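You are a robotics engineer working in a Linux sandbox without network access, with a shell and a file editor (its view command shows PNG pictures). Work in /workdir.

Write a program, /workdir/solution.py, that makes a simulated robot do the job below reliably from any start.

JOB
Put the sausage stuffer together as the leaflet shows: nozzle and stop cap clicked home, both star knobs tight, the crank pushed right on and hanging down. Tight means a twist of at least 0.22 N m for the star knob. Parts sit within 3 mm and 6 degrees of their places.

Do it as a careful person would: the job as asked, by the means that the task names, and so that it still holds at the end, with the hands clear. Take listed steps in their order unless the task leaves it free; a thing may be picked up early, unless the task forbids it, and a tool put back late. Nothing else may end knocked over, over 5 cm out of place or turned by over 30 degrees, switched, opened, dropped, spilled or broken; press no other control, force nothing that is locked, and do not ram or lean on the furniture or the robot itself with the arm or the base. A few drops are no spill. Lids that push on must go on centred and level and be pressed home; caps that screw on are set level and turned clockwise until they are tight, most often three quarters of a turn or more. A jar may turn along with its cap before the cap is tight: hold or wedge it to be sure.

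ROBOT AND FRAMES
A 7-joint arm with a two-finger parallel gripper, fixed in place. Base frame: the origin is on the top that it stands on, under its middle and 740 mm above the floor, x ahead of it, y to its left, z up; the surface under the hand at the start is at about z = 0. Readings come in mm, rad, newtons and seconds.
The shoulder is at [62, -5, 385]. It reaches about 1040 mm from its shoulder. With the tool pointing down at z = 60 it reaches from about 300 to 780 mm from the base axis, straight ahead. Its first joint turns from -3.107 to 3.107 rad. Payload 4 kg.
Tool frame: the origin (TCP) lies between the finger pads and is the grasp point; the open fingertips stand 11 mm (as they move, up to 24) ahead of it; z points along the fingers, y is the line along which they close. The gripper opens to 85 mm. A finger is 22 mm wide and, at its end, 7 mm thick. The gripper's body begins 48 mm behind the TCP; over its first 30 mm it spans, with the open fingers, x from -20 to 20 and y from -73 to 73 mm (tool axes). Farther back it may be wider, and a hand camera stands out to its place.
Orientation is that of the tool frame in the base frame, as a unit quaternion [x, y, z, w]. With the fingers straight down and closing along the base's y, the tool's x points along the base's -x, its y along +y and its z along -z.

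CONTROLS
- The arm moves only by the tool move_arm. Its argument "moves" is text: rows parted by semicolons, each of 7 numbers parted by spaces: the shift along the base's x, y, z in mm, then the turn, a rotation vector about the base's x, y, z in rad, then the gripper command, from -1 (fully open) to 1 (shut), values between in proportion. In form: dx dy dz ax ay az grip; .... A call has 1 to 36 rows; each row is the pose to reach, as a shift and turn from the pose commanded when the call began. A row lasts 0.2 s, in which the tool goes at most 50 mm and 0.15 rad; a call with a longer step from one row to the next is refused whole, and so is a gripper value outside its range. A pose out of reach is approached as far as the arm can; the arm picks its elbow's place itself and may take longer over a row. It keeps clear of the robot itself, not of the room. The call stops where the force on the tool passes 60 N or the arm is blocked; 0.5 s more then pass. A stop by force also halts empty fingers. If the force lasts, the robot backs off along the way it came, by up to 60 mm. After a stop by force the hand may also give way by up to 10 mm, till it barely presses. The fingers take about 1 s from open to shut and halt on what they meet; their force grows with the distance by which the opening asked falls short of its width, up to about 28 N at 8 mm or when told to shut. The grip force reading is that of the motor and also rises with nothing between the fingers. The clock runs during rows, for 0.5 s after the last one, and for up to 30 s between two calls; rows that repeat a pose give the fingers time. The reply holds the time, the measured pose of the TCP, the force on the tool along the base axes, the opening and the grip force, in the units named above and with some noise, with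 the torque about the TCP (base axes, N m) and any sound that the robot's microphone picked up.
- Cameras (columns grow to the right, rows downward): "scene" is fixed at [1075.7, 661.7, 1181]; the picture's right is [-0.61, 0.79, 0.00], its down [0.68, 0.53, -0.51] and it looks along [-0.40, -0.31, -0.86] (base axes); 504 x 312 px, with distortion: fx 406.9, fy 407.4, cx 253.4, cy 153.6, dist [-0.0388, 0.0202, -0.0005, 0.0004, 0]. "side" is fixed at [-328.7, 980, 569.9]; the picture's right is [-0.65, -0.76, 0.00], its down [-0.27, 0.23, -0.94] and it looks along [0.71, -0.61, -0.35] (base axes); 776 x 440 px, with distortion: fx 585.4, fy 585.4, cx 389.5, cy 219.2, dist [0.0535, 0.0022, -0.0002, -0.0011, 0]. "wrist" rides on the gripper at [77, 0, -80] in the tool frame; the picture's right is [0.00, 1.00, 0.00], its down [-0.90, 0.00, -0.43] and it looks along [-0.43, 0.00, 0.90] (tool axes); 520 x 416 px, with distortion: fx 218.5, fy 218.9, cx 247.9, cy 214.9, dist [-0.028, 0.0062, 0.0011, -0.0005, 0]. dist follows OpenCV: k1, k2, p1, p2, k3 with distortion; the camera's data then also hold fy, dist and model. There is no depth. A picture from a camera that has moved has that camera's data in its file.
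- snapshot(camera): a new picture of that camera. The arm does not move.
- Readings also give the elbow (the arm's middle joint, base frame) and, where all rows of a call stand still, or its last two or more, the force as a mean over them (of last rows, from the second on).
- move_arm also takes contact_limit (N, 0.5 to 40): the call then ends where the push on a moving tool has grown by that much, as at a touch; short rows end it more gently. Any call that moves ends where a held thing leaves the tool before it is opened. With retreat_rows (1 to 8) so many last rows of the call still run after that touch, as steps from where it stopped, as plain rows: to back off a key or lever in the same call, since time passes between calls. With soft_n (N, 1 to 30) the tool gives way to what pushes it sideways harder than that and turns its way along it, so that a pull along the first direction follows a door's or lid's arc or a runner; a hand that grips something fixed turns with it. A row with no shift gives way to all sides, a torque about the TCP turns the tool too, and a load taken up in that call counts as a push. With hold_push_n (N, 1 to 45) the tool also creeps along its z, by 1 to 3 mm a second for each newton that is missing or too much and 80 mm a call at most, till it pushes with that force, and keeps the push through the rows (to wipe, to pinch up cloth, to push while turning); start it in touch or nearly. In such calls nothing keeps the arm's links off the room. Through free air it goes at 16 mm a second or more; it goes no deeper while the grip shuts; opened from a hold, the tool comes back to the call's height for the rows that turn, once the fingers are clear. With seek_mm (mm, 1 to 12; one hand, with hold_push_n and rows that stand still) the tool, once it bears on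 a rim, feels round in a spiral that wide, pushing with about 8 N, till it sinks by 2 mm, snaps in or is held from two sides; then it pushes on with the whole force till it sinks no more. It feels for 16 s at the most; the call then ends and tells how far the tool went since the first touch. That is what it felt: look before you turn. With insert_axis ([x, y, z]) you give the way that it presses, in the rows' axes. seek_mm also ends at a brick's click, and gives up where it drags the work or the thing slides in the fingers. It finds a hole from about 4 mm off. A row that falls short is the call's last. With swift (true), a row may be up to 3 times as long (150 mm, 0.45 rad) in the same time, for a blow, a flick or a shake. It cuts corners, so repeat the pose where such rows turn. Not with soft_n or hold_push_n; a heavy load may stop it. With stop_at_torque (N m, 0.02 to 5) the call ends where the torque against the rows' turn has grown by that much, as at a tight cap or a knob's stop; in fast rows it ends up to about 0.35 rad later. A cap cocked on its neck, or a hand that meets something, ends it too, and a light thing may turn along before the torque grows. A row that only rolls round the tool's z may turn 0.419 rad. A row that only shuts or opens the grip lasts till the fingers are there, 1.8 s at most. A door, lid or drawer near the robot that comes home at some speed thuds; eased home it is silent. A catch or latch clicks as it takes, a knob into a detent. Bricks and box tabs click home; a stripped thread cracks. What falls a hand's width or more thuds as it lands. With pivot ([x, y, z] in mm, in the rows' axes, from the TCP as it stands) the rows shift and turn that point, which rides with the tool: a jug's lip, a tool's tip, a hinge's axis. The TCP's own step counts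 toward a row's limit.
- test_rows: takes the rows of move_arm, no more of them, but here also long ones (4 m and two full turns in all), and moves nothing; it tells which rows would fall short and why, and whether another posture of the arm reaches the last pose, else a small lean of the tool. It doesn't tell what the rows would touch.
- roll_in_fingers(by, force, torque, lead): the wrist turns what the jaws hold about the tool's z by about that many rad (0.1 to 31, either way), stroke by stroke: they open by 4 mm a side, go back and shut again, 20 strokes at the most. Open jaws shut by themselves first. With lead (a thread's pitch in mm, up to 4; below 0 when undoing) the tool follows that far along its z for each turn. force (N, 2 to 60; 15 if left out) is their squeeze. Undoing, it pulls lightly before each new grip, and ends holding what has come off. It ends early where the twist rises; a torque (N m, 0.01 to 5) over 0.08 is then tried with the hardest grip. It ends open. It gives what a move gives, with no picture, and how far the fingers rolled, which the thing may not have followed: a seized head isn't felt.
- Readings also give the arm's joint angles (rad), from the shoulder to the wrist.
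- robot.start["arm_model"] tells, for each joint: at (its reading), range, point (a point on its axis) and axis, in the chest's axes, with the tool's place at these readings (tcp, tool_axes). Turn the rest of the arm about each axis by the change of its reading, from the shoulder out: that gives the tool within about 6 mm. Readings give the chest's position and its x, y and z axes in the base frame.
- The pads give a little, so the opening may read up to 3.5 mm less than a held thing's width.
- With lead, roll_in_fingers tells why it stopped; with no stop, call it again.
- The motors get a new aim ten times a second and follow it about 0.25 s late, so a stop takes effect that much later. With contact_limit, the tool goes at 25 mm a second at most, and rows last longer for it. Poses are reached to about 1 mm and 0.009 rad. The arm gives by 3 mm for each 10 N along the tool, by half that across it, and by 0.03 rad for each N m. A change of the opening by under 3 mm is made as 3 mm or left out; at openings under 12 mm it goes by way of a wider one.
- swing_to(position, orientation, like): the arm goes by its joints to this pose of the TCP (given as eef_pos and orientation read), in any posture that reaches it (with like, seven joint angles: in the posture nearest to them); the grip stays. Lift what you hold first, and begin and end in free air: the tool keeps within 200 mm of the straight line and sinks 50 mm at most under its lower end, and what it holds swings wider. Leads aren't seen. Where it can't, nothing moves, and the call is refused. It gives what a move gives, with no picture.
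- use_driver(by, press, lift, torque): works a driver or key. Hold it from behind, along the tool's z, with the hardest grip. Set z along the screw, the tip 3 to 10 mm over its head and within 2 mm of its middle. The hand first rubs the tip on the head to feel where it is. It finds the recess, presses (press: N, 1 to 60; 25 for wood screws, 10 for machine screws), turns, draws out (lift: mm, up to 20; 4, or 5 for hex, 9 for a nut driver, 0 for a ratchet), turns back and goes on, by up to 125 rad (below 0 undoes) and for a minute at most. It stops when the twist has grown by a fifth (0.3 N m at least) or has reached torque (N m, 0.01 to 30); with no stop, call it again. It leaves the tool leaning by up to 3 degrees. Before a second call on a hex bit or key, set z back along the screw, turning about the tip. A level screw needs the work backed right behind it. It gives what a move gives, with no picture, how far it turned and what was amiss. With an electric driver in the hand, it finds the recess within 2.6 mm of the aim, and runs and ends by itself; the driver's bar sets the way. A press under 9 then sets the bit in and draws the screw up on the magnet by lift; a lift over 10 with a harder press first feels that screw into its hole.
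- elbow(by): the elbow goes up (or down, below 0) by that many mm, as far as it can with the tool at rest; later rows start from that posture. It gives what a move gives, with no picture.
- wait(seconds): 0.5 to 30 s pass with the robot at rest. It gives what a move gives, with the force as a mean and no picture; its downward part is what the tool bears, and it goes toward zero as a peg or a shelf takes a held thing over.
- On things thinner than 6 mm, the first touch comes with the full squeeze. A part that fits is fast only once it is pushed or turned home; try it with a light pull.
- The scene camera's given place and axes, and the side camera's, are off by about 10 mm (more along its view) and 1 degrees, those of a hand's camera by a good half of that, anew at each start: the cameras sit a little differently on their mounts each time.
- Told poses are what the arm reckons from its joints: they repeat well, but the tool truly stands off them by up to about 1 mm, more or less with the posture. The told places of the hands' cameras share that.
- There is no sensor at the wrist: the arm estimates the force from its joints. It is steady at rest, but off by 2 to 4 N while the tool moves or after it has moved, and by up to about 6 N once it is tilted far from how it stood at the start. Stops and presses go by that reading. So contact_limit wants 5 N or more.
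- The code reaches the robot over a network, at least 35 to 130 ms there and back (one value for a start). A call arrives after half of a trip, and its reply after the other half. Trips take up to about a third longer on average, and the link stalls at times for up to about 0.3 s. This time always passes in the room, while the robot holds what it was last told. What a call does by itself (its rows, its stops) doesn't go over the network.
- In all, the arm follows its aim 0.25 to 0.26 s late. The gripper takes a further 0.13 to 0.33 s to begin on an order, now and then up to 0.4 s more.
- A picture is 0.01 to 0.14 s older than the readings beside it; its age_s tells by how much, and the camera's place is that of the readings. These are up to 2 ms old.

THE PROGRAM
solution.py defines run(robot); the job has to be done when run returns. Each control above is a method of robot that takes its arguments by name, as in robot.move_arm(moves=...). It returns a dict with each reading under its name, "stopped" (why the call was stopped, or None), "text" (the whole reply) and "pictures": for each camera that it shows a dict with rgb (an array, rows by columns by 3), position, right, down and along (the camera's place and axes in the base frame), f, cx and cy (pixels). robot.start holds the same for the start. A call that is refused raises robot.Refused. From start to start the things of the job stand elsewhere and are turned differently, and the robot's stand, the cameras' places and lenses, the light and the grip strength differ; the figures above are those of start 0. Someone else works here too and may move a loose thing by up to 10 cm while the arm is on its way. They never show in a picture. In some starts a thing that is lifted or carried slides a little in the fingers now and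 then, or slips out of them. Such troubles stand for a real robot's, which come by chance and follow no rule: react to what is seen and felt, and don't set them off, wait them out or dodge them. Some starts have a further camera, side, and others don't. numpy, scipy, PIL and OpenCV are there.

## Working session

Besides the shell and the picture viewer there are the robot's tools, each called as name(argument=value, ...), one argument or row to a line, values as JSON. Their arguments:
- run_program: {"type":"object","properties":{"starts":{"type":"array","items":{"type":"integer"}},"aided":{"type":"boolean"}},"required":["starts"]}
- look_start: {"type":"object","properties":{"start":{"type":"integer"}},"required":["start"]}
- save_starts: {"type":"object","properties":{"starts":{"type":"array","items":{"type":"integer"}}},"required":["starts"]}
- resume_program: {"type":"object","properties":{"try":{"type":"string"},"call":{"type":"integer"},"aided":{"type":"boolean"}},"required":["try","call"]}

Start 0 reads:
time_s: 0.0
eef_pos: [462.6, 285.0, 390.9]
orientation: [0.0, 1.0, 0.0, 0.001]
wrist_force: [0.0, 0.0, 0.0]
wrist_torque: [0.0, 0.0, 0.0]
gripper_width: 85.3
gripper_force: 0.0
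joint angles: [0.482, 0.468, -0.216, 1.311, 0.099, 1.372, 2.447]
elbow: [230.1, 81.9, 761.1]
chest position: [0.0, 0.0, 384.8]
chest axes: [[1.0, 0.0, 0.0], [0.0, 1.0, 0.0], [0.0, 0.0, 1.0]]
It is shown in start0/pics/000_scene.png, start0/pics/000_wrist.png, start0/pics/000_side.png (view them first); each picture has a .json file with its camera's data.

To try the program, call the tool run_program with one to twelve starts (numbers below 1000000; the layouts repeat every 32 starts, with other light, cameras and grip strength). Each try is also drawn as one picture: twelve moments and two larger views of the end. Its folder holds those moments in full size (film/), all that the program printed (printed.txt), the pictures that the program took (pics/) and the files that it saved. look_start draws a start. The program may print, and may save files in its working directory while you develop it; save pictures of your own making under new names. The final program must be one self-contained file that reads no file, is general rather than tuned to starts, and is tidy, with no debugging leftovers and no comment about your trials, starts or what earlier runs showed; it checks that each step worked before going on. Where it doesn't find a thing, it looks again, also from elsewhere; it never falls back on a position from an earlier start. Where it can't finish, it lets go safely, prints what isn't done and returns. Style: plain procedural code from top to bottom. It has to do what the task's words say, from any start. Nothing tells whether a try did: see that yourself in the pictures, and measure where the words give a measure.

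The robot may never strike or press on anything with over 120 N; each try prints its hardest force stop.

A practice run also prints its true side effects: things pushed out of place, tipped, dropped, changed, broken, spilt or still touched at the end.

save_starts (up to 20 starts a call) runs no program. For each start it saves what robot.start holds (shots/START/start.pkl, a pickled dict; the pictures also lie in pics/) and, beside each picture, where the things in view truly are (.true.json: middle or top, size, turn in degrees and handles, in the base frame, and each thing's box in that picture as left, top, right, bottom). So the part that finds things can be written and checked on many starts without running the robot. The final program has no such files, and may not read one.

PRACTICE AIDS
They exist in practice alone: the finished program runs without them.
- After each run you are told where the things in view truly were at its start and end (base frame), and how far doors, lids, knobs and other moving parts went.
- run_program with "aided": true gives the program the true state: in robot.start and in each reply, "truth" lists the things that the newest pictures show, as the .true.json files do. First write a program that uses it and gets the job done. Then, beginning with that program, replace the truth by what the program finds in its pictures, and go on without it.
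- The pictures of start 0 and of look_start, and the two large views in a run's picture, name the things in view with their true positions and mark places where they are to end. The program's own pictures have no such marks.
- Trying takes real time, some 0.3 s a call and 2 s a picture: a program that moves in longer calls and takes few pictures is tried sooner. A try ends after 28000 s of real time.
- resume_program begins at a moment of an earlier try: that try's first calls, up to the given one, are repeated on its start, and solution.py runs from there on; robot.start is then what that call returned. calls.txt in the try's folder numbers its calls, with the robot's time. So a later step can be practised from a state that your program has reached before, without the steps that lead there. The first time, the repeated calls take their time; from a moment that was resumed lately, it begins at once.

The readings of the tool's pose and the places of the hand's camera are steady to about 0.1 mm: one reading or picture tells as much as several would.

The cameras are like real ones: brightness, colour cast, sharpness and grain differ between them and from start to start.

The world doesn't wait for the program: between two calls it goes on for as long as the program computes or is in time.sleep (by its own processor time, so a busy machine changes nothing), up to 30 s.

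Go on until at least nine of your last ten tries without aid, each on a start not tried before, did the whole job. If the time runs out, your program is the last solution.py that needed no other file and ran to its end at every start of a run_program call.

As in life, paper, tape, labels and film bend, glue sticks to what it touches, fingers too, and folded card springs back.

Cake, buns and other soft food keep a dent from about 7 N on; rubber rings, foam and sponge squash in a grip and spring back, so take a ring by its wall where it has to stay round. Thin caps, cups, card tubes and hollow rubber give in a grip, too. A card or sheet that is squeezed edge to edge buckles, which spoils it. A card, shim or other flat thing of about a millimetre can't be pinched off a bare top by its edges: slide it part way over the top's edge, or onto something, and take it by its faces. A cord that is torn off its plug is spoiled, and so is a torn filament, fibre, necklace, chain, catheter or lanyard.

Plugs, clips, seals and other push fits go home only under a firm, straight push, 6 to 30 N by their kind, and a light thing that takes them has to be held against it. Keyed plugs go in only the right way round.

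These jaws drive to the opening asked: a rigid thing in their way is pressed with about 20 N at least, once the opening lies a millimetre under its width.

```bash
cd /workdir; ls -laR . | head -50; cat start0/pics/*.json; nproc; free -g; python3 -V; pip list 2>/dev/null
```

```text
.:
total 16
drwxr-xr-x  4 agent agent 4096 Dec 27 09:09 .
drwxr-xr-x 22 root  root  4096 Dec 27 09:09 ..
drwxr-xr-x  2 agent agent 4096 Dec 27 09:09 pics
drwxr-xr-x  3 agent agent 4096 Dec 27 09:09 start0

./pics:
total 8
drwxr-xr-x 2 agent agent 4096 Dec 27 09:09 .
drwxr-xr-x 4 agent agent 4096 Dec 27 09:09 ..

./start0:
total 12
drwxr-xr-x 3 agent agent 4096 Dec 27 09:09 .
drwxr-xr-x 4 agent agent 4096 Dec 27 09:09 ..
drwxr-xr-x 2 agent agent 4096 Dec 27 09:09 pics

./start0/pics:
total 916
drwxr-xr-x 2 agent agent   4096 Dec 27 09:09 .
drwxr-xr-x 3 agent agent   4096 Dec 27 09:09 ..
-rw-r--r-- 1 agent agent    276 Jan  1  1970 000_scene.json
-rw-r--r-- 1 agent agent 225425 Jan  1  1970 000_scene.png
-rw-r--r-- 1 agent agent    276 Jan  1  1970 000_side.json
-rw-r--r-- 1 agent agent 390396 Jan  1  1970 000_side.png
-rw-r--r-- 1 agent agent    268 Jan  1  1970 000_wrist.json
-rw-r--r-- 1 agent agent 291151 Jan  1  1970 000_wrist.png
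{"position": [1075.7, 661.7, 1181.0], "right": [-0.6112, 0.7915, 0.0], "down": [0.6803, 0.5254, -0.5111], "along": [-0.4045, -0.3124, -0.8596], "f": 406.9, "cx": 253.4, "cy": 153.6, "fy": 407.4, "dist": [-0.0388, 0.0202, -0.0005, 0.0004, 0], "model": "radial", "age_s": 0.015}{"position": [-328.7, 980.0, 569.9], "right": [-0.6509, -0.7592, 0.0], "down": [-0.2656, 0.2277, -0.9368], "along": [0.7112, -0.6097, -0.3498], "f": 585.4, "cx": 389.5, "cy": 219.2, "fy": 585.4, "dist": [0.0535, 0.0022, -0.0002, -0.0011, 0], "model": "radial", "age_s": 0.027}{"position": [386.1, 284.7, 470.0], "right": [0.0003, 1.0, 0.0009], "down": [0.902, -0.0006, 0.4318], "along": [0.4318, 0.0007, -0.902], "f": 218.5, "cx": 247.9, "cy": 214.9, "fy": 218.9, "dist": [-0.028, 0.0062, 0.0011, -0.0005, 0], "model": "radial", "age_s": 0.039}2
               total        used        free      shared  buff/cache   available
Mem:               3           0           3           0           0           3
Swap:              0           0           0
Python 3.13.15
```

View /workdir/start0/pics/000_scene.png

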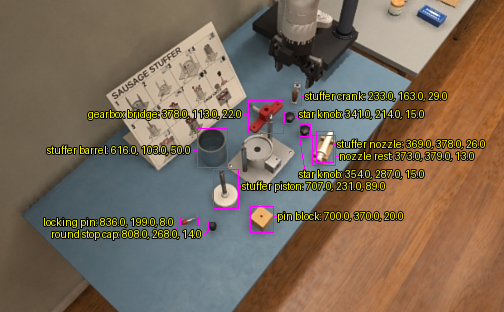

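View /workdir/start0/pics/000_wrist.png

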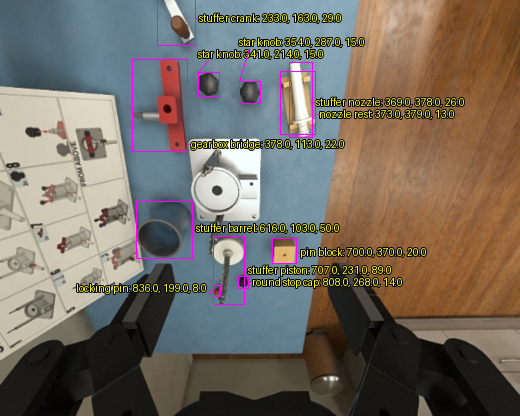

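View /workdir/start0/pics/000_side.png

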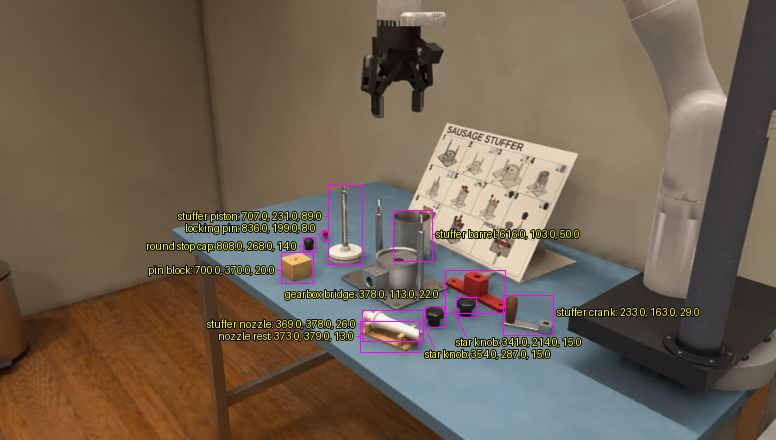

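save_starts(
  starts=[0,1,2,3,4,5,6,7,8,9,10,11,12,13,14,15],
)

```text
shots/0: start.pkl, pics/000_scene.true.json, pics/000_wrist.true.json, pics/000_side.true.json
shots/1: start.pkl, pics/000_scene.true.json, pics/000_wrist.true.json, pics/000_side.true.json
shots/2: start.pkl, pics/000_scene.true.json, pics/000_wrist.true.json, pics/000_side.true.json
shots/3: start.pkl, pics/000_scene.true.json, pics/000_wrist.true.json, pics/000_side.true.json
shots/4: start.pkl, pics/000_scene.true.json, pics/000_wrist.true.json, pics/000_side.true.json
shots/5: start.pkl, pics/000_scene.true.json, pics/000_wrist.true.json, pics/000_side.true.json
shots/6: start.pkl, pics/000_scene.true.json, pics/000_wrist.true.json, pics/000_side.true.json
shots/7: start.pkl, pics/000_scene.true.json, pics/000_wrist.true.json, pics/000_side.true.json
shots/8: start.pkl, pics/000_scene.true.json, pics/000_wrist.true.json, pics/000_side.true.json
shots/9: start.pkl, pics/000_scene.true.json, pics/000_wrist.true.json, pics/000_side.true.json
shots/10: start.pkl, pics/000_scene.true.json, pics/000_wrist.true.json, pics/000_side.true.json
shots/11: start.pkl, pics/000_scene.true.json, pics/000_wrist.true.json, pics/000_side.true.json
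shots/12: start.pkl, pics/000_scene.true.json, pics/000_wrist.true.json, pics/000_side.true.json
shots/13: start.pkl, pics/000_scene.true.json, pics/000_wrist.true.json, pics/000_side.true.json
shots/14: start.pkl, pics/000_scene.true.json, pics/000_wrist.true.json, pics/000_side.true.json
shots/15: start.pkl, pics/000_scene.true.json, pics/000_wrist.true.json, pics/000_side.true.json
```

look_start(
  start=1,
)

```text
time_s: 0.0
eef_pos: [480.0, 58.7, 329.2]
orientation: [0.002, 1.0, 0.001, 0.0]
wrist_force: [0.0, 0.0, 0.0]
wrist_torque: [0.0, 0.0, 0.0]
gripper_width: 85.3
gripper_force: 0.1
joint angles: [-0.499, 0.525, -0.965, 1.667, 0.457, 1.194, 2.566]
elbow: [237.1, -105.9, 751.9]
chest position: [0.1, 0.0, 384.8]
chest axes: [[1.0, -0.0004, 0.0], [0.0004, 1.0, 0.0], [0.0, 0.0, 1.0]]
pictures: runs/002_start1/pics/000_scene.png, runs/002_start1/pics/000_wrist.png, runs/002_start1/pics/000_side.png
```

```bash
cd /workdir; cat shots/0/pics/000_scene.true.json; echo; cat shots/0/pics/000_wrist.true.json; echo; python3 -c "
import pickle
d=pickle.load(open('shots/0/start.pkl','rb'))
for k,v in d.items():
    if k=='pictures':
        for c,p in v.items():
            print(c,{a:(b.shape if hasattr(b,'shape') else b) for a,b in p.items()})
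    else: print(k,v)
"; python3 -c "import cv2,scipy,numpy,PIL;print(cv2.__version__,scipy.__version__,numpy.__version__)"; python3 -c "import matplotlib" ; python3 -c "import torch"; which gcc g++ cc
```

```text
{"time_s": 0.0, "things": [{"name": "locking pin", "centre": [836.0, 199.0, 8.0], "size": [15.0, 15.0, 53.0], "yaw": 61.0, "tilt": 90, "foot_top_z": [0.0, 15.0], "box": [180, 217, 198, 225]}, {"name": "stuffer barrel", "centre": [616.0, 103.0, 50.0], "size": [92.0, 92.0, 100.0], "yaw": -4.0, "tilt": 0, "foot_top_z": [0.0, 100.0], "box": [197, 128, 227, 167]}, {"name": "stuffer piston", "centre": [707.0, 231.0, 89.0], "size": [79.0, 79.0, 178.0], "yaw": 49.0, "tilt": 0, "foot_top_z": [0.0, 178.0], "handles": [[707.0, 231.0, 130.0]], "box": [213, 169, 238, 208]}, {"name": "gearbox bridge", "centre": [378.0, 113.0, 22.0], "size": [160.0, 86.0, 44.0], "yaw": -2.0, "tilt": 0, "foot_top_z": [0.0, 44.0], "box": [248, 100, 283, 133]}, {"name": "stuffer crank", "centre": [233.0, 163.0, 29.0], "size": [22.0, 87.0, 58.0], "yaw": 116.0, "tilt": 0, "foot_top_z": [0.0, 58.0], "box": [291, 83, 301, 105]}, {"name": "stuffer nozzle", "centre": [369.0, 378.0, 26.0], "size": [36.0, 36.0, 121.0], "yaw": -76.0, "tilt": 90, "foot_top_z": [5.0, 47.0], "box": [316, 131, 333, 162]}, {"name": "star knob", "centre": [341.0, 214.0, 15.0], "size": [38.0, 38.0, 30.0], "yaw": -101.0, "tilt": 0, "foot_top_z": [0.0, 30.0], "box": [284, 111, 295, 123]}, {"name": "star knob", "centre": [354.0, 287.0, 15.0], "size": [38.0, 38.0, 30.0], "yaw": 116.0, "tilt": 0, "foot_top_z": [0.0, 30.0], "box": [299, 124, 310, 136]}, {"name": "round stop cap", "centre": [808.0, 268.0, 14.0], "size": [27.0, 27.0, 28.0], "yaw": -2.0, "tilt": 0, "foot_top_z": [0.0, 28.0], "box": [208, 221, 217, 231]}, {"name": "nozzle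 rest", "centre": [373.0, 379.0, 13.0], "size": [100.0, 48.0, 26.0], "yaw": -167.0, "tilt": 0, "foot_top_z": [0.0, 26.0], "box": [312, 135, 335, 165]}, {"name": "pin block", "centre": [700.0, 370.0, 20.0], "size": [50.0, 50.0, 40.0], "yaw": 180.0, "tilt": 0, "foot_top_z": [0.0, 40.0], "box": [250, 206, 273, 232]}]}
{"time_s": 0.0, "things": [{"name": "locking pin", "centre": [836.0, 199.0, 8.0], "size": [15.0, 15.0, 53.0], "yaw": 61.0, "tilt": 90, "foot_top_z": [0.0, 15.0], "box": [213, 285, 220, 296]}, {"name": "stuffer barrel", "centre": [616.0, 103.0, 50.0], "size": [92.0, 92.0, 100.0], "yaw": -4.0, "tilt": 0, "foot_top_z": [0.0, 100.0], "box": [136, 201, 192, 258]}, {"name": "stuffer piston", "centre": [707.0, 231.0, 89.0], "size": [79.0, 79.0, 178.0], "yaw": 49.0, "tilt": 0, "foot_top_z": [0.0, 178.0], "handles": [[707.0, 231.0, 130.0]], "box": [213, 236, 244, 304]}, {"name": "gearbox bridge", "centre": [378.0, 113.0, 22.0], "size": [160.0, 86.0, 44.0], "yaw": -2.0, "tilt": 0, "foot_top_z": [0.0, 44.0], "box": [132, 59, 187, 151]}, {"name": "stuffer crank", "centre": [233.0, 163.0, 29.0], "size": [22.0, 87.0, 58.0], "yaw": 116.0, "tilt": 0, "foot_top_z": [0.0, 58.0], "box": [157, -8, 195, 45]}, {"name": "stuffer nozzle", "centre": [369.0, 378.0, 26.0], "size": [36.0, 36.0, 121.0], "yaw": -76.0, "tilt": 90, "foot_top_z": [5.0, 47.0], "box": [289, 62, 312, 137]}, {"name": "star knob", "centre": [341.0, 214.0, 15.0], "size": [38.0, 38.0, 30.0], "yaw": -101.0, "tilt": 0, "foot_top_z": [0.0, 30.0], "box": [198, 72, 219, 96]}, {"name": "star knob", "centre": [354.0, 287.0, 15.0], "size": [38.0, 38.0, 30.0], "yaw": 116.0, "tilt": 0, "foot_top_z": [0.0, 30.0], "box": [239, 81, 260, 103]}, {"name": "round stop cap", "centre": [808.0, 268.0, 14.0], "size": [27.0, 27.0, 28.0],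 "yaw": -2.0, "tilt": 0, "foot_top_z": [0.0, 28.0], "box": [238, 276, 248, 288]}, {"name": "nozzle rest", "centre": [373.0, 379.0, 13.0], "size": [100.0, 48.0, 26.0], "yaw": -167.0, "tilt": 0, "foot_top_z": [0.0, 26.0], "box": [280, 71, 315, 134]}, {"name": "pin block", "centre": [700.0, 370.0, 20.0], "size": [50.0, 50.0, 40.0], "yaw": 180.0, "tilt": 0, "foot_top_z": [0.0, 40.0], "box": [272, 238, 296, 263]}]}
stopped None
text time_s: 0.0
eef_pos: [462.6, 285.0, 390.9]
orientation: [0.0, 1.0, 0.0, 0.001]
wrist_force: [0.0, 0.0, 0.0]
wrist_torque: [0.0, 0.0, 0.0]
gripper_width: 85.3
gripper_force: 0.0
joint angles: [0.482, 0.468, -0.216, 1.311, 0.099, 1.372, 2.447]
elbow: [230.1, 81.9, 761.1]
chest position: [0.0, 0.0, 384.8]
chest axes: [[1.0, 0.0, 0.0], [0.0, 1.0, 0.0], [0.0, 0.0, 1.0]]
time_s 0.0
eef_pos [462.6, 285.0, 390.9]
orientation [0.0, 1.0, 0.0, 0.001]
wrist_force [0.0, 0.0, 0.0]
wrist_torque [0.0, 0.0, 0.0]
gripper_width 85.3
gripper_force 0.0
joint angles [0.482, 0.468, -0.216, 1.311, 0.099, 1.372, 2.447]
elbow [230.1, 81.9, 761.1]
chest position [0.0, 0.0, 384.8]
chest axes [[1.0, 0.0, 0.0], [0.0, 1.0, 0.0], [0.0, 0.0, 1.0]]
scene {'position': (3,), 'right': (3,), 'down': (3,), 'along': (3,), 'f': 406.9, 'cx': 253.4, 'cy': 153.6, 'fy': 407.4, 'dist': (5,), 'model': 'radial', 'age_s': 0.015, 'rgb': (312, 504, 3)}
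wrist {'position': (3,), 'right': (3,), 'down': (3,), 'along': (3,), 'f': 218.5, 'cx': 247.9, 'cy': 214.9, 'fy': 218.9, 'dist': (5,), 'model': 'radial', 'age_s': 0.039, 'rgb': (416, 520, 3)}
side {'position': (3,), 'right': (3,), 'down': (3,), 'along': (3,), 'f': 585.4, 'cx': 389.5, 'cy': 219.2, 'fy': 585.4, 'dist': (5,), 'model': 'radial', 'age_s': 0.027, 'rgb': (440, 776, 3)}
arm_model {'at': [0.48136, 0.46757, -0.21694, 1.31057, 0.10018, 1.37235, 2.44678], 'range': [[-3.05433, 3.05433], [-2.19911, 2.19911], [-3.05433, 3.05433], [0.03491, 2.53073], [-3.05433, 3.05433], [-2.04204, 2.04204], [-3.05433, 3.05433]], 'point': [[60.0, 0.0, -128.3], [62.5, -4.8, 0.0], [149.5, 33.5, 187.8], [229.6, 82.3, 376.3], [382.6, 218.2, 336.1], [462.3, 284.8, 315.4], [462.5, 285.0, 147.9]], 'axis': [[0.0, 0.0, 1.0], [-0.4629, 0.8864, 0.0], [-0.3995, -0.2086, -0.8927], [-0.6224, 0.7766, 0.097], [-0.7532, -0.6281, 0.1956], [-0.6406, 0.7679, -0.001], [-0.0018, -0.0002, 1.0]], 'slides': [False, False, False, False, False, False, False], 'tcp': [462.7, 285.0, 5.9], 'tool_axes': [[-1.0, -0.0005, -0.0018], [-0.0005, 1.0, 0.0002], [0.0018, 0.0002, -1.0]]}
4.12.0 1.16.1 2.3.5Traceback (most recent call last):
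  File "<string>", line 1, in <module>
    import matplotlib
ModuleNotFoundError: No module named 'matplotlib'
Traceback (most recent call last):
  File "<string>", line 1, in <module>
    import torch
ModuleNotFoundError: No module named 'torch'
which: no gcc in (/usr/local/sbin:/usr/local/bin:/usr/sbin:/usr/bin:/sbin:/bin)
which: no g++ in (/usr/local/sbin:/usr/local/bin:/usr/sbin:/usr/bin:/sbin:/bin)
which: no cc in (/usr/local/sbin:/usr/local/bin:/usr/sbin:/usr/bin:/sbin:/bin)
```

View /workdir/runs/002_start1/pics/000_scene.png

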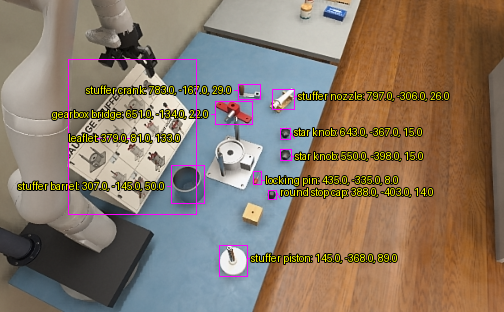

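View /workdir/runs/002_start1/pics/000_wrist.png

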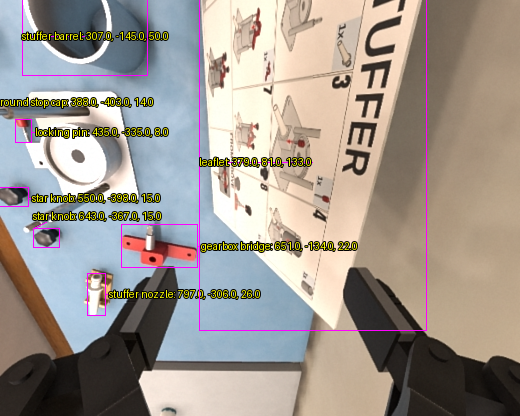

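View /workdir/runs/002_start1/pics/000_side.png

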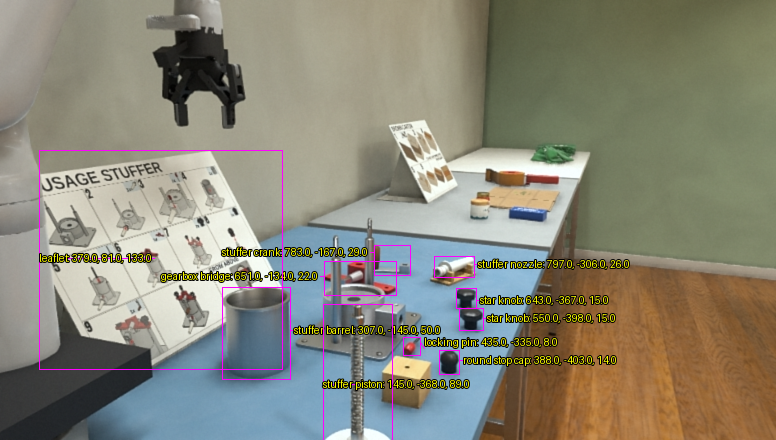

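```bash
cd /workdir; mkdir -p v; cat > montage.py <<'E'
import pickle,sys,numpy as np,cv2
cam=sys.argv[1]; starts=list(map(int,sys.argv[3:]))
ims=[]
for s in starts:
    d=pickle.load(open(f'shots/{s}/start.pkl','rb'))
    im=d['pictures'][cam]['rgb'][:,:,::-1].copy()
    cv2.putText(im,str(s),(5,20),0,0.7,(0,255,255),2)
    ims.append(im)
while len(ims)%4: ims.append(ims[0]*0)
cv2.imwrite(sys.argv[2],np.vstack([np.hstack(ims[i:i+4]) for i in range(0,len(ims),4)]))
E
python3 montage.py scene v/m_scene.png $(seq 0 15); python3 montage.py wrist v/m_wrist.png $(seq 0 15)
python3 - <<'E'
import json,pickle
for s in range(16):
    d=pickle.load(open(f'shots/{s}/start.pkl','rb'))
    T={}
    for c in ['scene','wrist','side']:
        try: j=json.load(open(f'shots/{s}/pics/000_{c}.true.json'))
        except: continue
        for t in j['things']: T[(t['name'],tuple(t['centre']))]=t
    print(s,d['eef_pos'],list(d['pictures']),d['pictures']['scene']['position'])
    for k in sorted(T): t=T[k];print('   ',t['name'],t['centre'],t['size'],t['yaw'],t['tilt'])
    if s==3:break
E
```

```text
0 [462.6, 285.0, 390.9] ['scene', 'wrist', 'side'] [1075.7  661.7 1181. ]
    gearbox bridge [378.0, 113.0, 22.0] [160.0, 86.0, 44.0] -2.0 0
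    locking pin [836.0, 199.0, 8.0] [15.0, 15.0, 53.0] 61.0 90
    nozzle rest [373.0, 379.0, 13.0] [100.0, 48.0, 26.0] -167.0 0
    pin block [700.0, 370.0, 20.0] [50.0, 50.0, 40.0] 180.0 0
    round stop cap [808.0, 268.0, 14.0] [27.0, 27.0, 28.0] -2.0 0
    star knob [341.0, 214.0, 15.0] [38.0, 38.0, 30.0] -101.0 0
    star knob [354.0, 287.0, 15.0] [38.0, 38.0, 30.0] 116.0 0
    stuffer barrel [616.0, 103.0, 50.0] [92.0, 92.0, 100.0] -4.0 0
    stuffer crank [233.0, 163.0, 29.0] [22.0, 87.0, 58.0] 116.0 0
    stuffer nozzle [369.0, 378.0, 26.0] [36.0, 36.0, 121.0] -76.0 90
    stuffer piston [707.0, 231.0, 89.0] [79.0, 79.0, 178.0] 49.0 0
1 [480.0, 58.7, 329.2] ['scene', 'wrist', 'side'] [ -34.  -494.1  939.8]
    gearbox bridge [651.0, -134.0, 22.0] [160.0, 86.0, 44.0] -102.0 0
    leaflet [379.0, 81.0, 133.0] [420.0, 193.0, 265.0] 0.0 0
    locking pin [435.0, -335.0, 8.0] [15.0, 15.0, 53.0] -93.0 90
    round stop cap [388.0, -403.0, 14.0] [27.0, 27.0, 28.0] 169.0 0
    star knob [550.0, -398.0, 15.0] [38.0, 38.0, 30.0] 126.0 0
    star knob [643.0, -367.0, 15.0] [38.0, 38.0, 30.0] -87.0 0
    stuffer barrel [307.0, -145.0, 50.0] [92.0, 92.0, 100.0] 120.0 0
    stuffer crank [783.0, -167.0, 29.0] [22.0, 87.0, 58.0] -166.0 0
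    stuffer nozzle [797.0, -306.0, 26.0] [36.0, 36.0, 121.0] 70.0 90
    stuffer piston [145.0, -368.0, 89.0] [79.0, 79.0, 178.0] 35.0 0
2 [479.3, 143.3, 348.0] ['scene', 'wrist', 'side'] [1014.5 -695.   848.5]
    gearbox bridge [731.0, -51.0, 22.0] [160.0, 86.0, 44.0] -6.0 0
    leaflet [566.0, 163.0, 133.0] [420.0, 193.0, 265.0] -5.0 0
    locking pin [164.0, -205.0, 8.0] [15.0, 15.0, 53.0] 16.0 90
    round stop cap [236.0, -292.0, 14.0] [27.0, 27.0, 28.0] 29.0 0
    star knob [711.0, -170.0, 15.0] [38.0, 38.0, 30.0] -4.0 0
    star knob [776.0, -173.0, 15.0] [38.0, 38.0, 30.0] 52.0 0
    stuffer barrel [323.0, -51.0, 50.0] [92.0, 92.0, 100.0] 137.0 0
    stuffer crank [874.0, 50.0, 29.0] [22.0, 87.0, 58.0] 118.0 0
    stuffer nozzle [758.0, -293.0, 26.0] [36.0, 36.0, 121.0] 99.0 90
    stuffer piston [609.0, -282.0, 89.0] [79.0, 79.0, 178.0] 124.0 0
3 [533.1, -102.8, 319.4] ['scene', 'wrist', 'side'] [1237.2 -346.2  664.9]
    gearbox bridge [566.0, -117.0, 22.0] [160.0, 86.0, 44.0] -17.0 0
    leaflet [548.0, 89.0, 133.0] [420.0, 193.0, 265.0] 8.0 0
    locking pin [205.0, -220.0, 8.0] [15.0, 15.0, 53.0] 35.0 90
    nozzle rest [657.0, -305.0, 13.0] [100.0, 48.0, 26.0] 8.0 0
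    round stop cap [317.0, -293.0, 14.0] [27.0, 27.0, 28.0] -147.0 0
    star knob [596.0, -226.0, 15.0] [38.0, 38.0, 30.0] 136.0 0
    star knob [788.0, -133.0, 15.0] [38.0, 38.0, 30.0] 17.0 0
    stuffer barrel [118.0, -359.0, 50.0] [92.0, 92.0, 100.0] 24.0 0
    stuffer crank [797.0, -317.0, 29.0] [22.0, 87.0, 58.0] -170.0 0
    stuffer nozzle [660.0, -305.0, 26.0] [36.0, 36.0, 121.0] 98.0 90
    stuffer piston [371.0, -120.0, 89.0] [79.0, 79.0, 178.0] -140.0 0
```

View /workdir/v/m_scene.png

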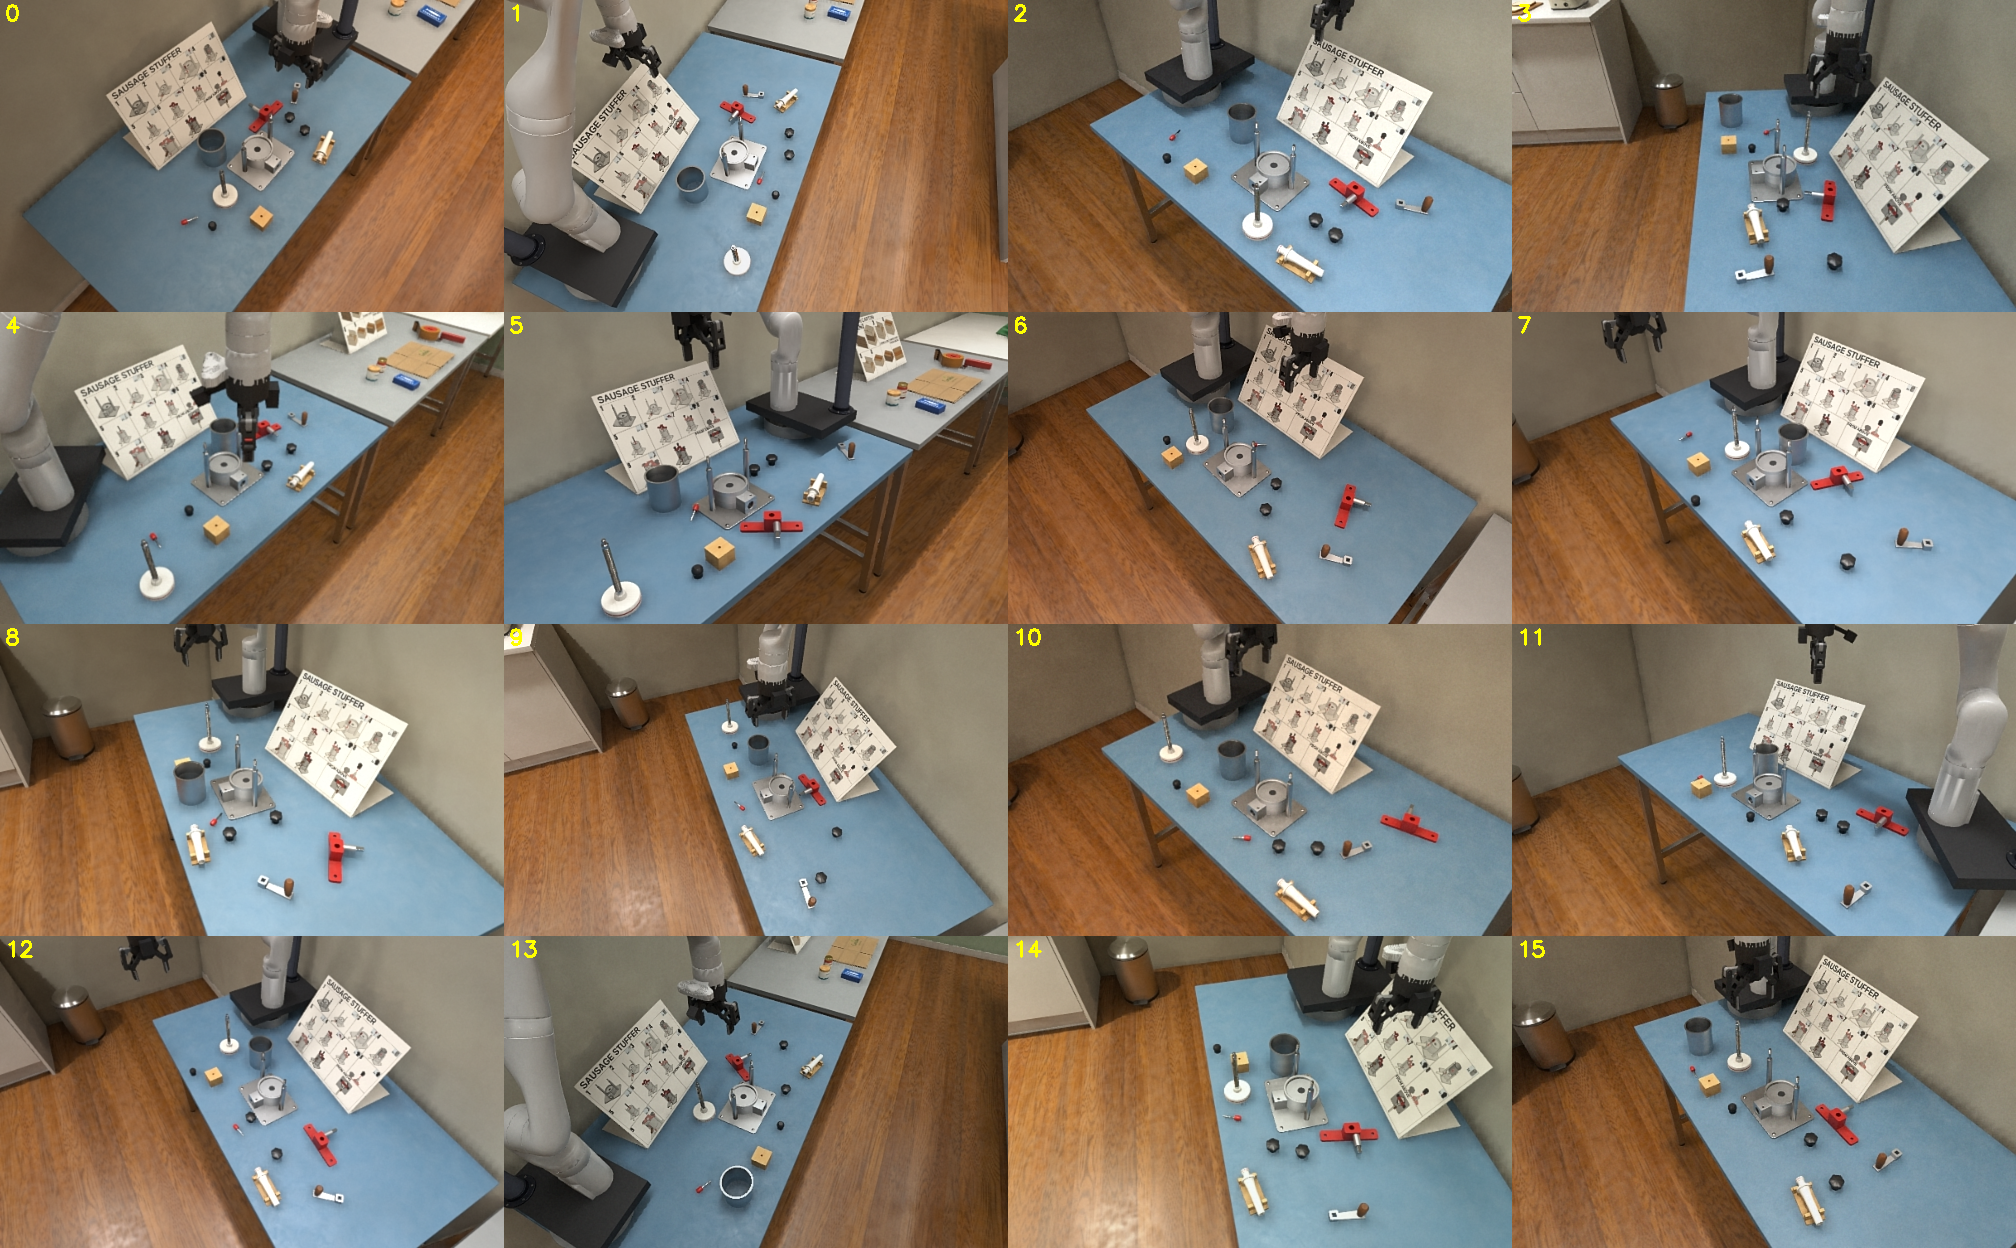

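```bash
cd /workdir; cat > lib0.py <<'E'
import numpy as np, cv2, pickle, time
from scipy.spatial.transform import Rotation as Rot

CAM_P = np.array([77.,0,-80]); CAM_A=np.array([-0.4318,0,0.902])
S={}
def unit(v):
    v=np.asarray(v,float); return v/np.linalg.norm(v)
def frame(z,x):
    z=unit(z); x=np.asarray(x,float); x=unit(x-z*(x@z)); return np.column_stack([x,np.cross(z,x),z])
def down(yaw):
    return frame([0,0,-1],[np.cos(yaw),np.sin(yaw),0])
def note(r):
    S['r']=r; S['p']=np.array(r['eef_pos'],float); S['R']=Rot.from_quat(r['orientation']).as_matrix()
    return r
def init(robot):
    S['robot']=robot; note(robot.start); S['cp']=S['p'].copy(); S['cR']=S['R'].copy(); S['g']=-1
def rows_to(p,R,g,step=45,astep=0.14):
    d=np.asarray(p,float)-S['cp']; a=Rot.from_matrix(R@S['cR'].T).as_rotvec()
    n=max(1,int(np.ceil(max(np.linalg.norm(d)/step,np.linalg.norm(a)/astep))))
    return [np.r_[d*k/n,a*k/n,g] for k in range(1,n+1)]
def txt(rows): return '; '.join(' '.join('%.4f'%v for v in r) for r in rows)
def move(p=None,R=None,g=None,step=45,astep=0.14,**kw):
    p=S['cp'] if p is None else np.asarray(p,float); R=S['cR'] if R is None else R
    if g is not None: S['g']=g
    while True:
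        rows=rows_to(p,R,S['g'],step,astep)
        part=rows[:36]
        r=note(S['robot'].move_arm(moves=txt(part),**kw))
        if r['stopped']:
            print('STOP',r['stopped']); S['cp']=S['p'].copy(); S['cR']=S['R'].copy(); return r
        S['cp']=S['cp']+part[-1][:3]; S['cR']=Rot.from_rotvec(part[-1][3:6]).as_matrix()@S['cR']
        if len(rows)<=36: return r
def cam_pose(target,along,right,dist):
    along=unit(along); right=np.asarray(right,float); right=unit(right-along*(right@along)); dn=np.cross(along,right)
    Rc=np.column_stack([right,dn,along]); Rtc=np.column_stack([[0,1,0],[-0.902,0,-0.4318],CAM_A])
    R=Rot.from_matrix(Rc@Rtc.T).as_matrix()
    return np.asarray(target,float)-along*dist-R@CAM_P,R
def snap(name,cam='wrist'):
    r=S['robot'].snapshot(camera=cam); note(r)
    pic=r['pictures'][cam]
    pickle.dump((pic,S['p'],S['R']),open(name+'.pkl','wb'))
    return pic
E
cat > ex.py <<'E'
def run(robot):
    init(robot)
    print(robot.start.get('truth'))
    print([m for m in dir(robot) if not m.startswith('_')])
    c=np.array([566,163,133.]); yaw=np.radians(-5)
    u=np.array([np.cos(yaw),np.sin(yaw),0]); w=np.array([-np.sin(yaw),np.cos(yaw),0])
    tilt=np.radians(27)
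    up=np.cos(tilt)*np.array([0,0,1.])+np.sin(tilt)*w
    n=np.cross(u,up)
    face=c-30*w
    r=move([480,-100,400])
    print(r['text'],r.keys(),r['pictures'].keys())
    al=unit(-n+np.array([0,0,-0.25]))
    p,R=cam_pose(face,al,-u,260)
    print(p,R)
    print(robot.test_rows(moves=txt(rows_to(p,R,-1,4000,6)))['text'])
    r=move(p,R); print(r['text']); snap('leaf')
    for j in (75,0,-70):
        for i in (-140,-47,47,140):
            p,R=cam_pose(face+i*u+j*up,al,-u,150)
            r=move(p,R); print(p,S['p']); snap('leaf_%d_%d'%(i,j))
E
cat lib0.py ex.py > solution.py
```

```text
(no output)
```

```bash
cd /workdir; python3 - <<'E'
import pickle,cv2,numpy as np
d=pickle.load(open('shots/2/start.pkl','rb'))
for c,p in d['pictures'].items():
    cv2.imwrite(f'v/s2_{c}.png',cv2.resize(p['rgb'][:,:,::-1],None,fx=2,fy=2,interpolation=cv2.INTER_CUBIC))
E
```

```text
(no output)
```

View /workdir/v/s2_side.png

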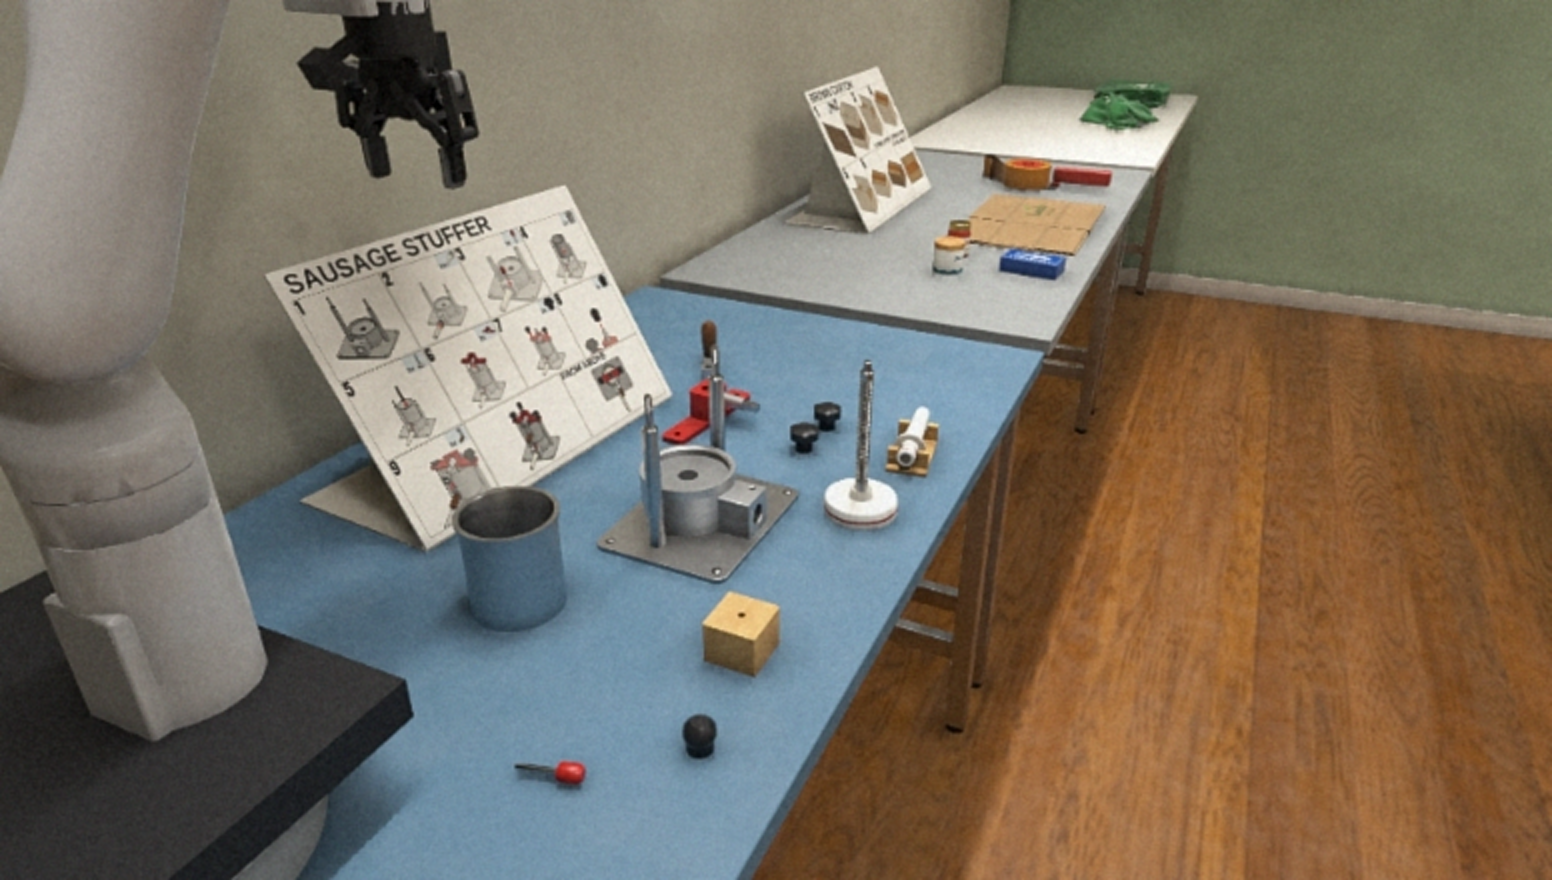

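run_program(
  starts=[2],
  aided=true,
)

```text
start 2: the program crashed; ended at 6 s after 4 calls; force stops 0; side effects: none; picture: runs/003_start2/film.png
truly, at the start (base frame, mm): locking pin middle [164.0, -205.0, 8.0], turned 16.0 degrees; stuffer barrel middle [323.0, -51.0, 50.0], turned 137.0 degrees; stuffer piston middle [609.0, -282.0, 89.0], turned 124.0 degrees; gearbox bridge middle [731.0, -51.0, 22.0], turned -6.0 degrees; stuffer crank middle [874.0, 50.0, 29.0], turned 118.0 degrees; stuffer nozzle middle [758.0, -293.0, 26.0], turned 99.0 degrees; star knob middle [711.0, -170.0, 15.0], turned -4.0 degrees; star knob middle [776.0, -173.0, 15.0], turned 52.0 degrees; round stop cap middle [236.0, -292.0, 14.0], turned 29.0 degrees; leaflet middle [566.0, 163.0, 133.0], turned -5.0 degrees
truly, at the end (base frame, mm): locking pin middle [164.0, -205.0, 8.0], turned 16.0 degrees; stuffer barrel middle [323.0, -51.0, 50.0], turned 137.0 degrees; stuffer piston middle [609.0, -282.0, 89.0], turned 124.0 degrees; gearbox bridge middle [731.0, -51.0, 22.0], turned -6.0 degrees; stuffer crank middle [874.0, 50.0, 29.0], turned 118.0 degrees; stuffer nozzle middle [758.0, -293.0, 26.0], turned 99.0 degrees; star knob middle [711.0, -170.0, 15.0], turned -4.0 degrees; star knob middle [776.0, -173.0, 15.0], turned 52.0 degrees; round stop cap middle [236.0, -292.0, 14.0], turned 29.0 degrees; leaflet middle [566.0, 163.0, 133.0], turned -5.0 degrees; pin block middle [350.0, -270.0, 20.0], turned 0.0 degrees
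entre': [566.0, 163.0, 133.0], 'size': [420.0, 193.0, 265.0], 'yaw': -5.0, 'tilt': 0, 'foot_top_z': [0.0, 265.0]}]
['Refused', 'start']
time_s: 2.5
eef_pos: [480.1, -98.9, 399.8]
orientation: [0.001, 1.0, 0.0, 0.0]
wrist_force: [1.3, 0.8, -1.9]
wrist_torque: [-0.06, 0.18, 0.06]
gripper_width: 85.1
gripper_force: 0.0
joint angles: [-0.862, 0.466, -0.972, 1.489, 0.386, 1.391, 3.011]
elbow: [174.1, -144.9, 762.9]
joints allow a turn about the tool's z of: [6.283, -0.698]
chest position: [-0.1, -0.0, 384.9]
chest axes: [[1.0, 0.0, 0.0], [0.0, 1.0, 0.0], [0.0, 0.0, 1.0]] dict_keys(['stopped', 'text', 'time_s', 'eef_pos', 'orientation', 'wrist_force', 'wrist_torque', 'gripper_width', 'gripper_force', 'joint angles', 'elbow', "joints allow a turn about the tool's z of", 'chest position', 'chest axes', 'truth', 'pictures']) dict_keys([])
[554.69945883  33.8342234  256.23186242] [[-7.82639769e-02 -9.96194698e-01  3.83519676e-02]
 [-8.94561349e-01  8.71557427e-02  4.38364996e-01]
 [-4.40039479e-01  2.77555756e-16 -8.97978428e-01]]
would fall short: row 1 (row 1: joint 6, 7 at its end (1 is at the shoulder); short by 75.0 mm and 0.559 rad; another posture of the arm reaches the last pose)
time_s: 5.7
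eef_pos: [526.3, -12.6, 307.7]
orientation: [-0.447, 0.881, 0.102, 0.116]
wrist_force: [0.5, -0.4, -0.2]
wrist_torque: [0.1, -0.03, 0.03]
gripper_width: 85.1
gripper_force: 0.0
joint angles: [-0.698, 1.602, -2.354, 1.672, 1.442, 2.049, 3.053]
elbow: [372.0, -283.0, 375.9]
out of reach, approached as far as the arm can: row 8 (row 8: joint 6, 7 at its end (1 is at the shoulder); short by 4.0 mm and 0.035 rad)
joints allow a turn about the tool's z of: [6.283, 0.0]
chest position: [-0.1, -0.0, 384.9]
chest axes: [[1.0, 0.0, 0.0], [0.0, 1.0, 0.0], [0.0, 0.0, 1.0]]
Traceback (most recent call last):
  File "solution.py", line 59, in run
    r=move(p,R); print(r['text']); snap('leaf')
                                   ~~~~^^^^^^^^
  File "solution.py", line 39, in snap
    r=S['robot'].snapshot(camera=cam); note(r)
                                       ~~~~^^^
  File "solution.py", line 13, in note
    S['r']=r; S['p']=np.array(r['eef_pos'],float); S['R']=Rot.from_quat(r['orientation']).as_matrix()
                              ~^^^^^^^^^^^
KeyError: 'eef_pos'
```

```bash
cd /workdir; cat runs/003_start2/calls.txt; ls -R runs/003_start2 | head -40; sed -i "s/r=S\['robot'\].snapshot(camera=cam); note(r)/r=S['robot'].snapshot(camera=cam)/" lib0.py
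cat >> lib0.py <<'E'
def swing(p,R,like=None):
    kw={} if like is None else {'like':[float(v) for v in like]}
    r=note(S['robot'].swing_to(position=[float(v) for v in p],orientation=[float(v) for v in Rot.from_matrix(R).as_quat()],**kw))
    S['cp']=np.asarray(p,float).copy(); S['cR']=R.copy()
    if r['stopped']:
        print('STOP',r['stopped']); S['cp']=S['p'].copy(); S['cR']=S['R'].copy()
    return r
def goto(p,R):
    t=S['robot'].test_rows(moves=txt(rows_to(p,R,S['g'],4000,6)))['text']
    if 'short' not in t: return move(p,R)
    print(t)
    try: return swing(p,R)
    except S['robot'].Refused as e: print('refused',e)
E
cat > ex.py <<'E'
def run(robot):
    init(robot)
    c=np.array([566,163,133.]); yaw=np.radians(-5)
    u=np.array([np.cos(yaw),np.sin(yaw),0]); w=np.array([-np.sin(yaw),np.cos(yaw),0])
    tilt=np.radians(27)
    up=np.cos(tilt)*np.array([0,0,1.])+np.sin(tilt)*w
    n=np.cross(u,up)
    face=c-30*w
    r=move([480,-100,400])
    al=unit(-n+np.array([0,0,-0.25]))
    p,R=cam_pose(face,al,-u,260)
    r=goto(p,R); print(r['text']); snap('leaf')
    for j in (75,0,-70):
        for i in (-140,-47,47,140):
            p,R=cam_pose(face+i*u+j*up,al,-u,150)
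            r=goto(p,R); print(p,S['p'],S['r']['joint angles']); snap('leaf_%d_%d'%(i,j))
E
cat lib0.py ex.py > solution.py
```

```text
1 2.5 s move_arm
2 2.6 s test_rows
3 5.7 s move_arm
4 5.8 s snapshot
runs/003_start2:
calls.txt
film
film.png
pics
printed.txt
solution.py

runs/003_start2/film:
00_0s.png
01_0s.png
02_0s.png
03_6s.png
04_6s.png
05_6s.png
06_6s.png
07_6s.png
08_6s.png
09_6s.png
10_6s.png
11_6s.png

runs/003_start2/pics:
000_scene.json
000_scene.png
000_side.json
000_side.png
000_wrist.json
000_wrist.png
005_wrist.json
005_wrist.png
```

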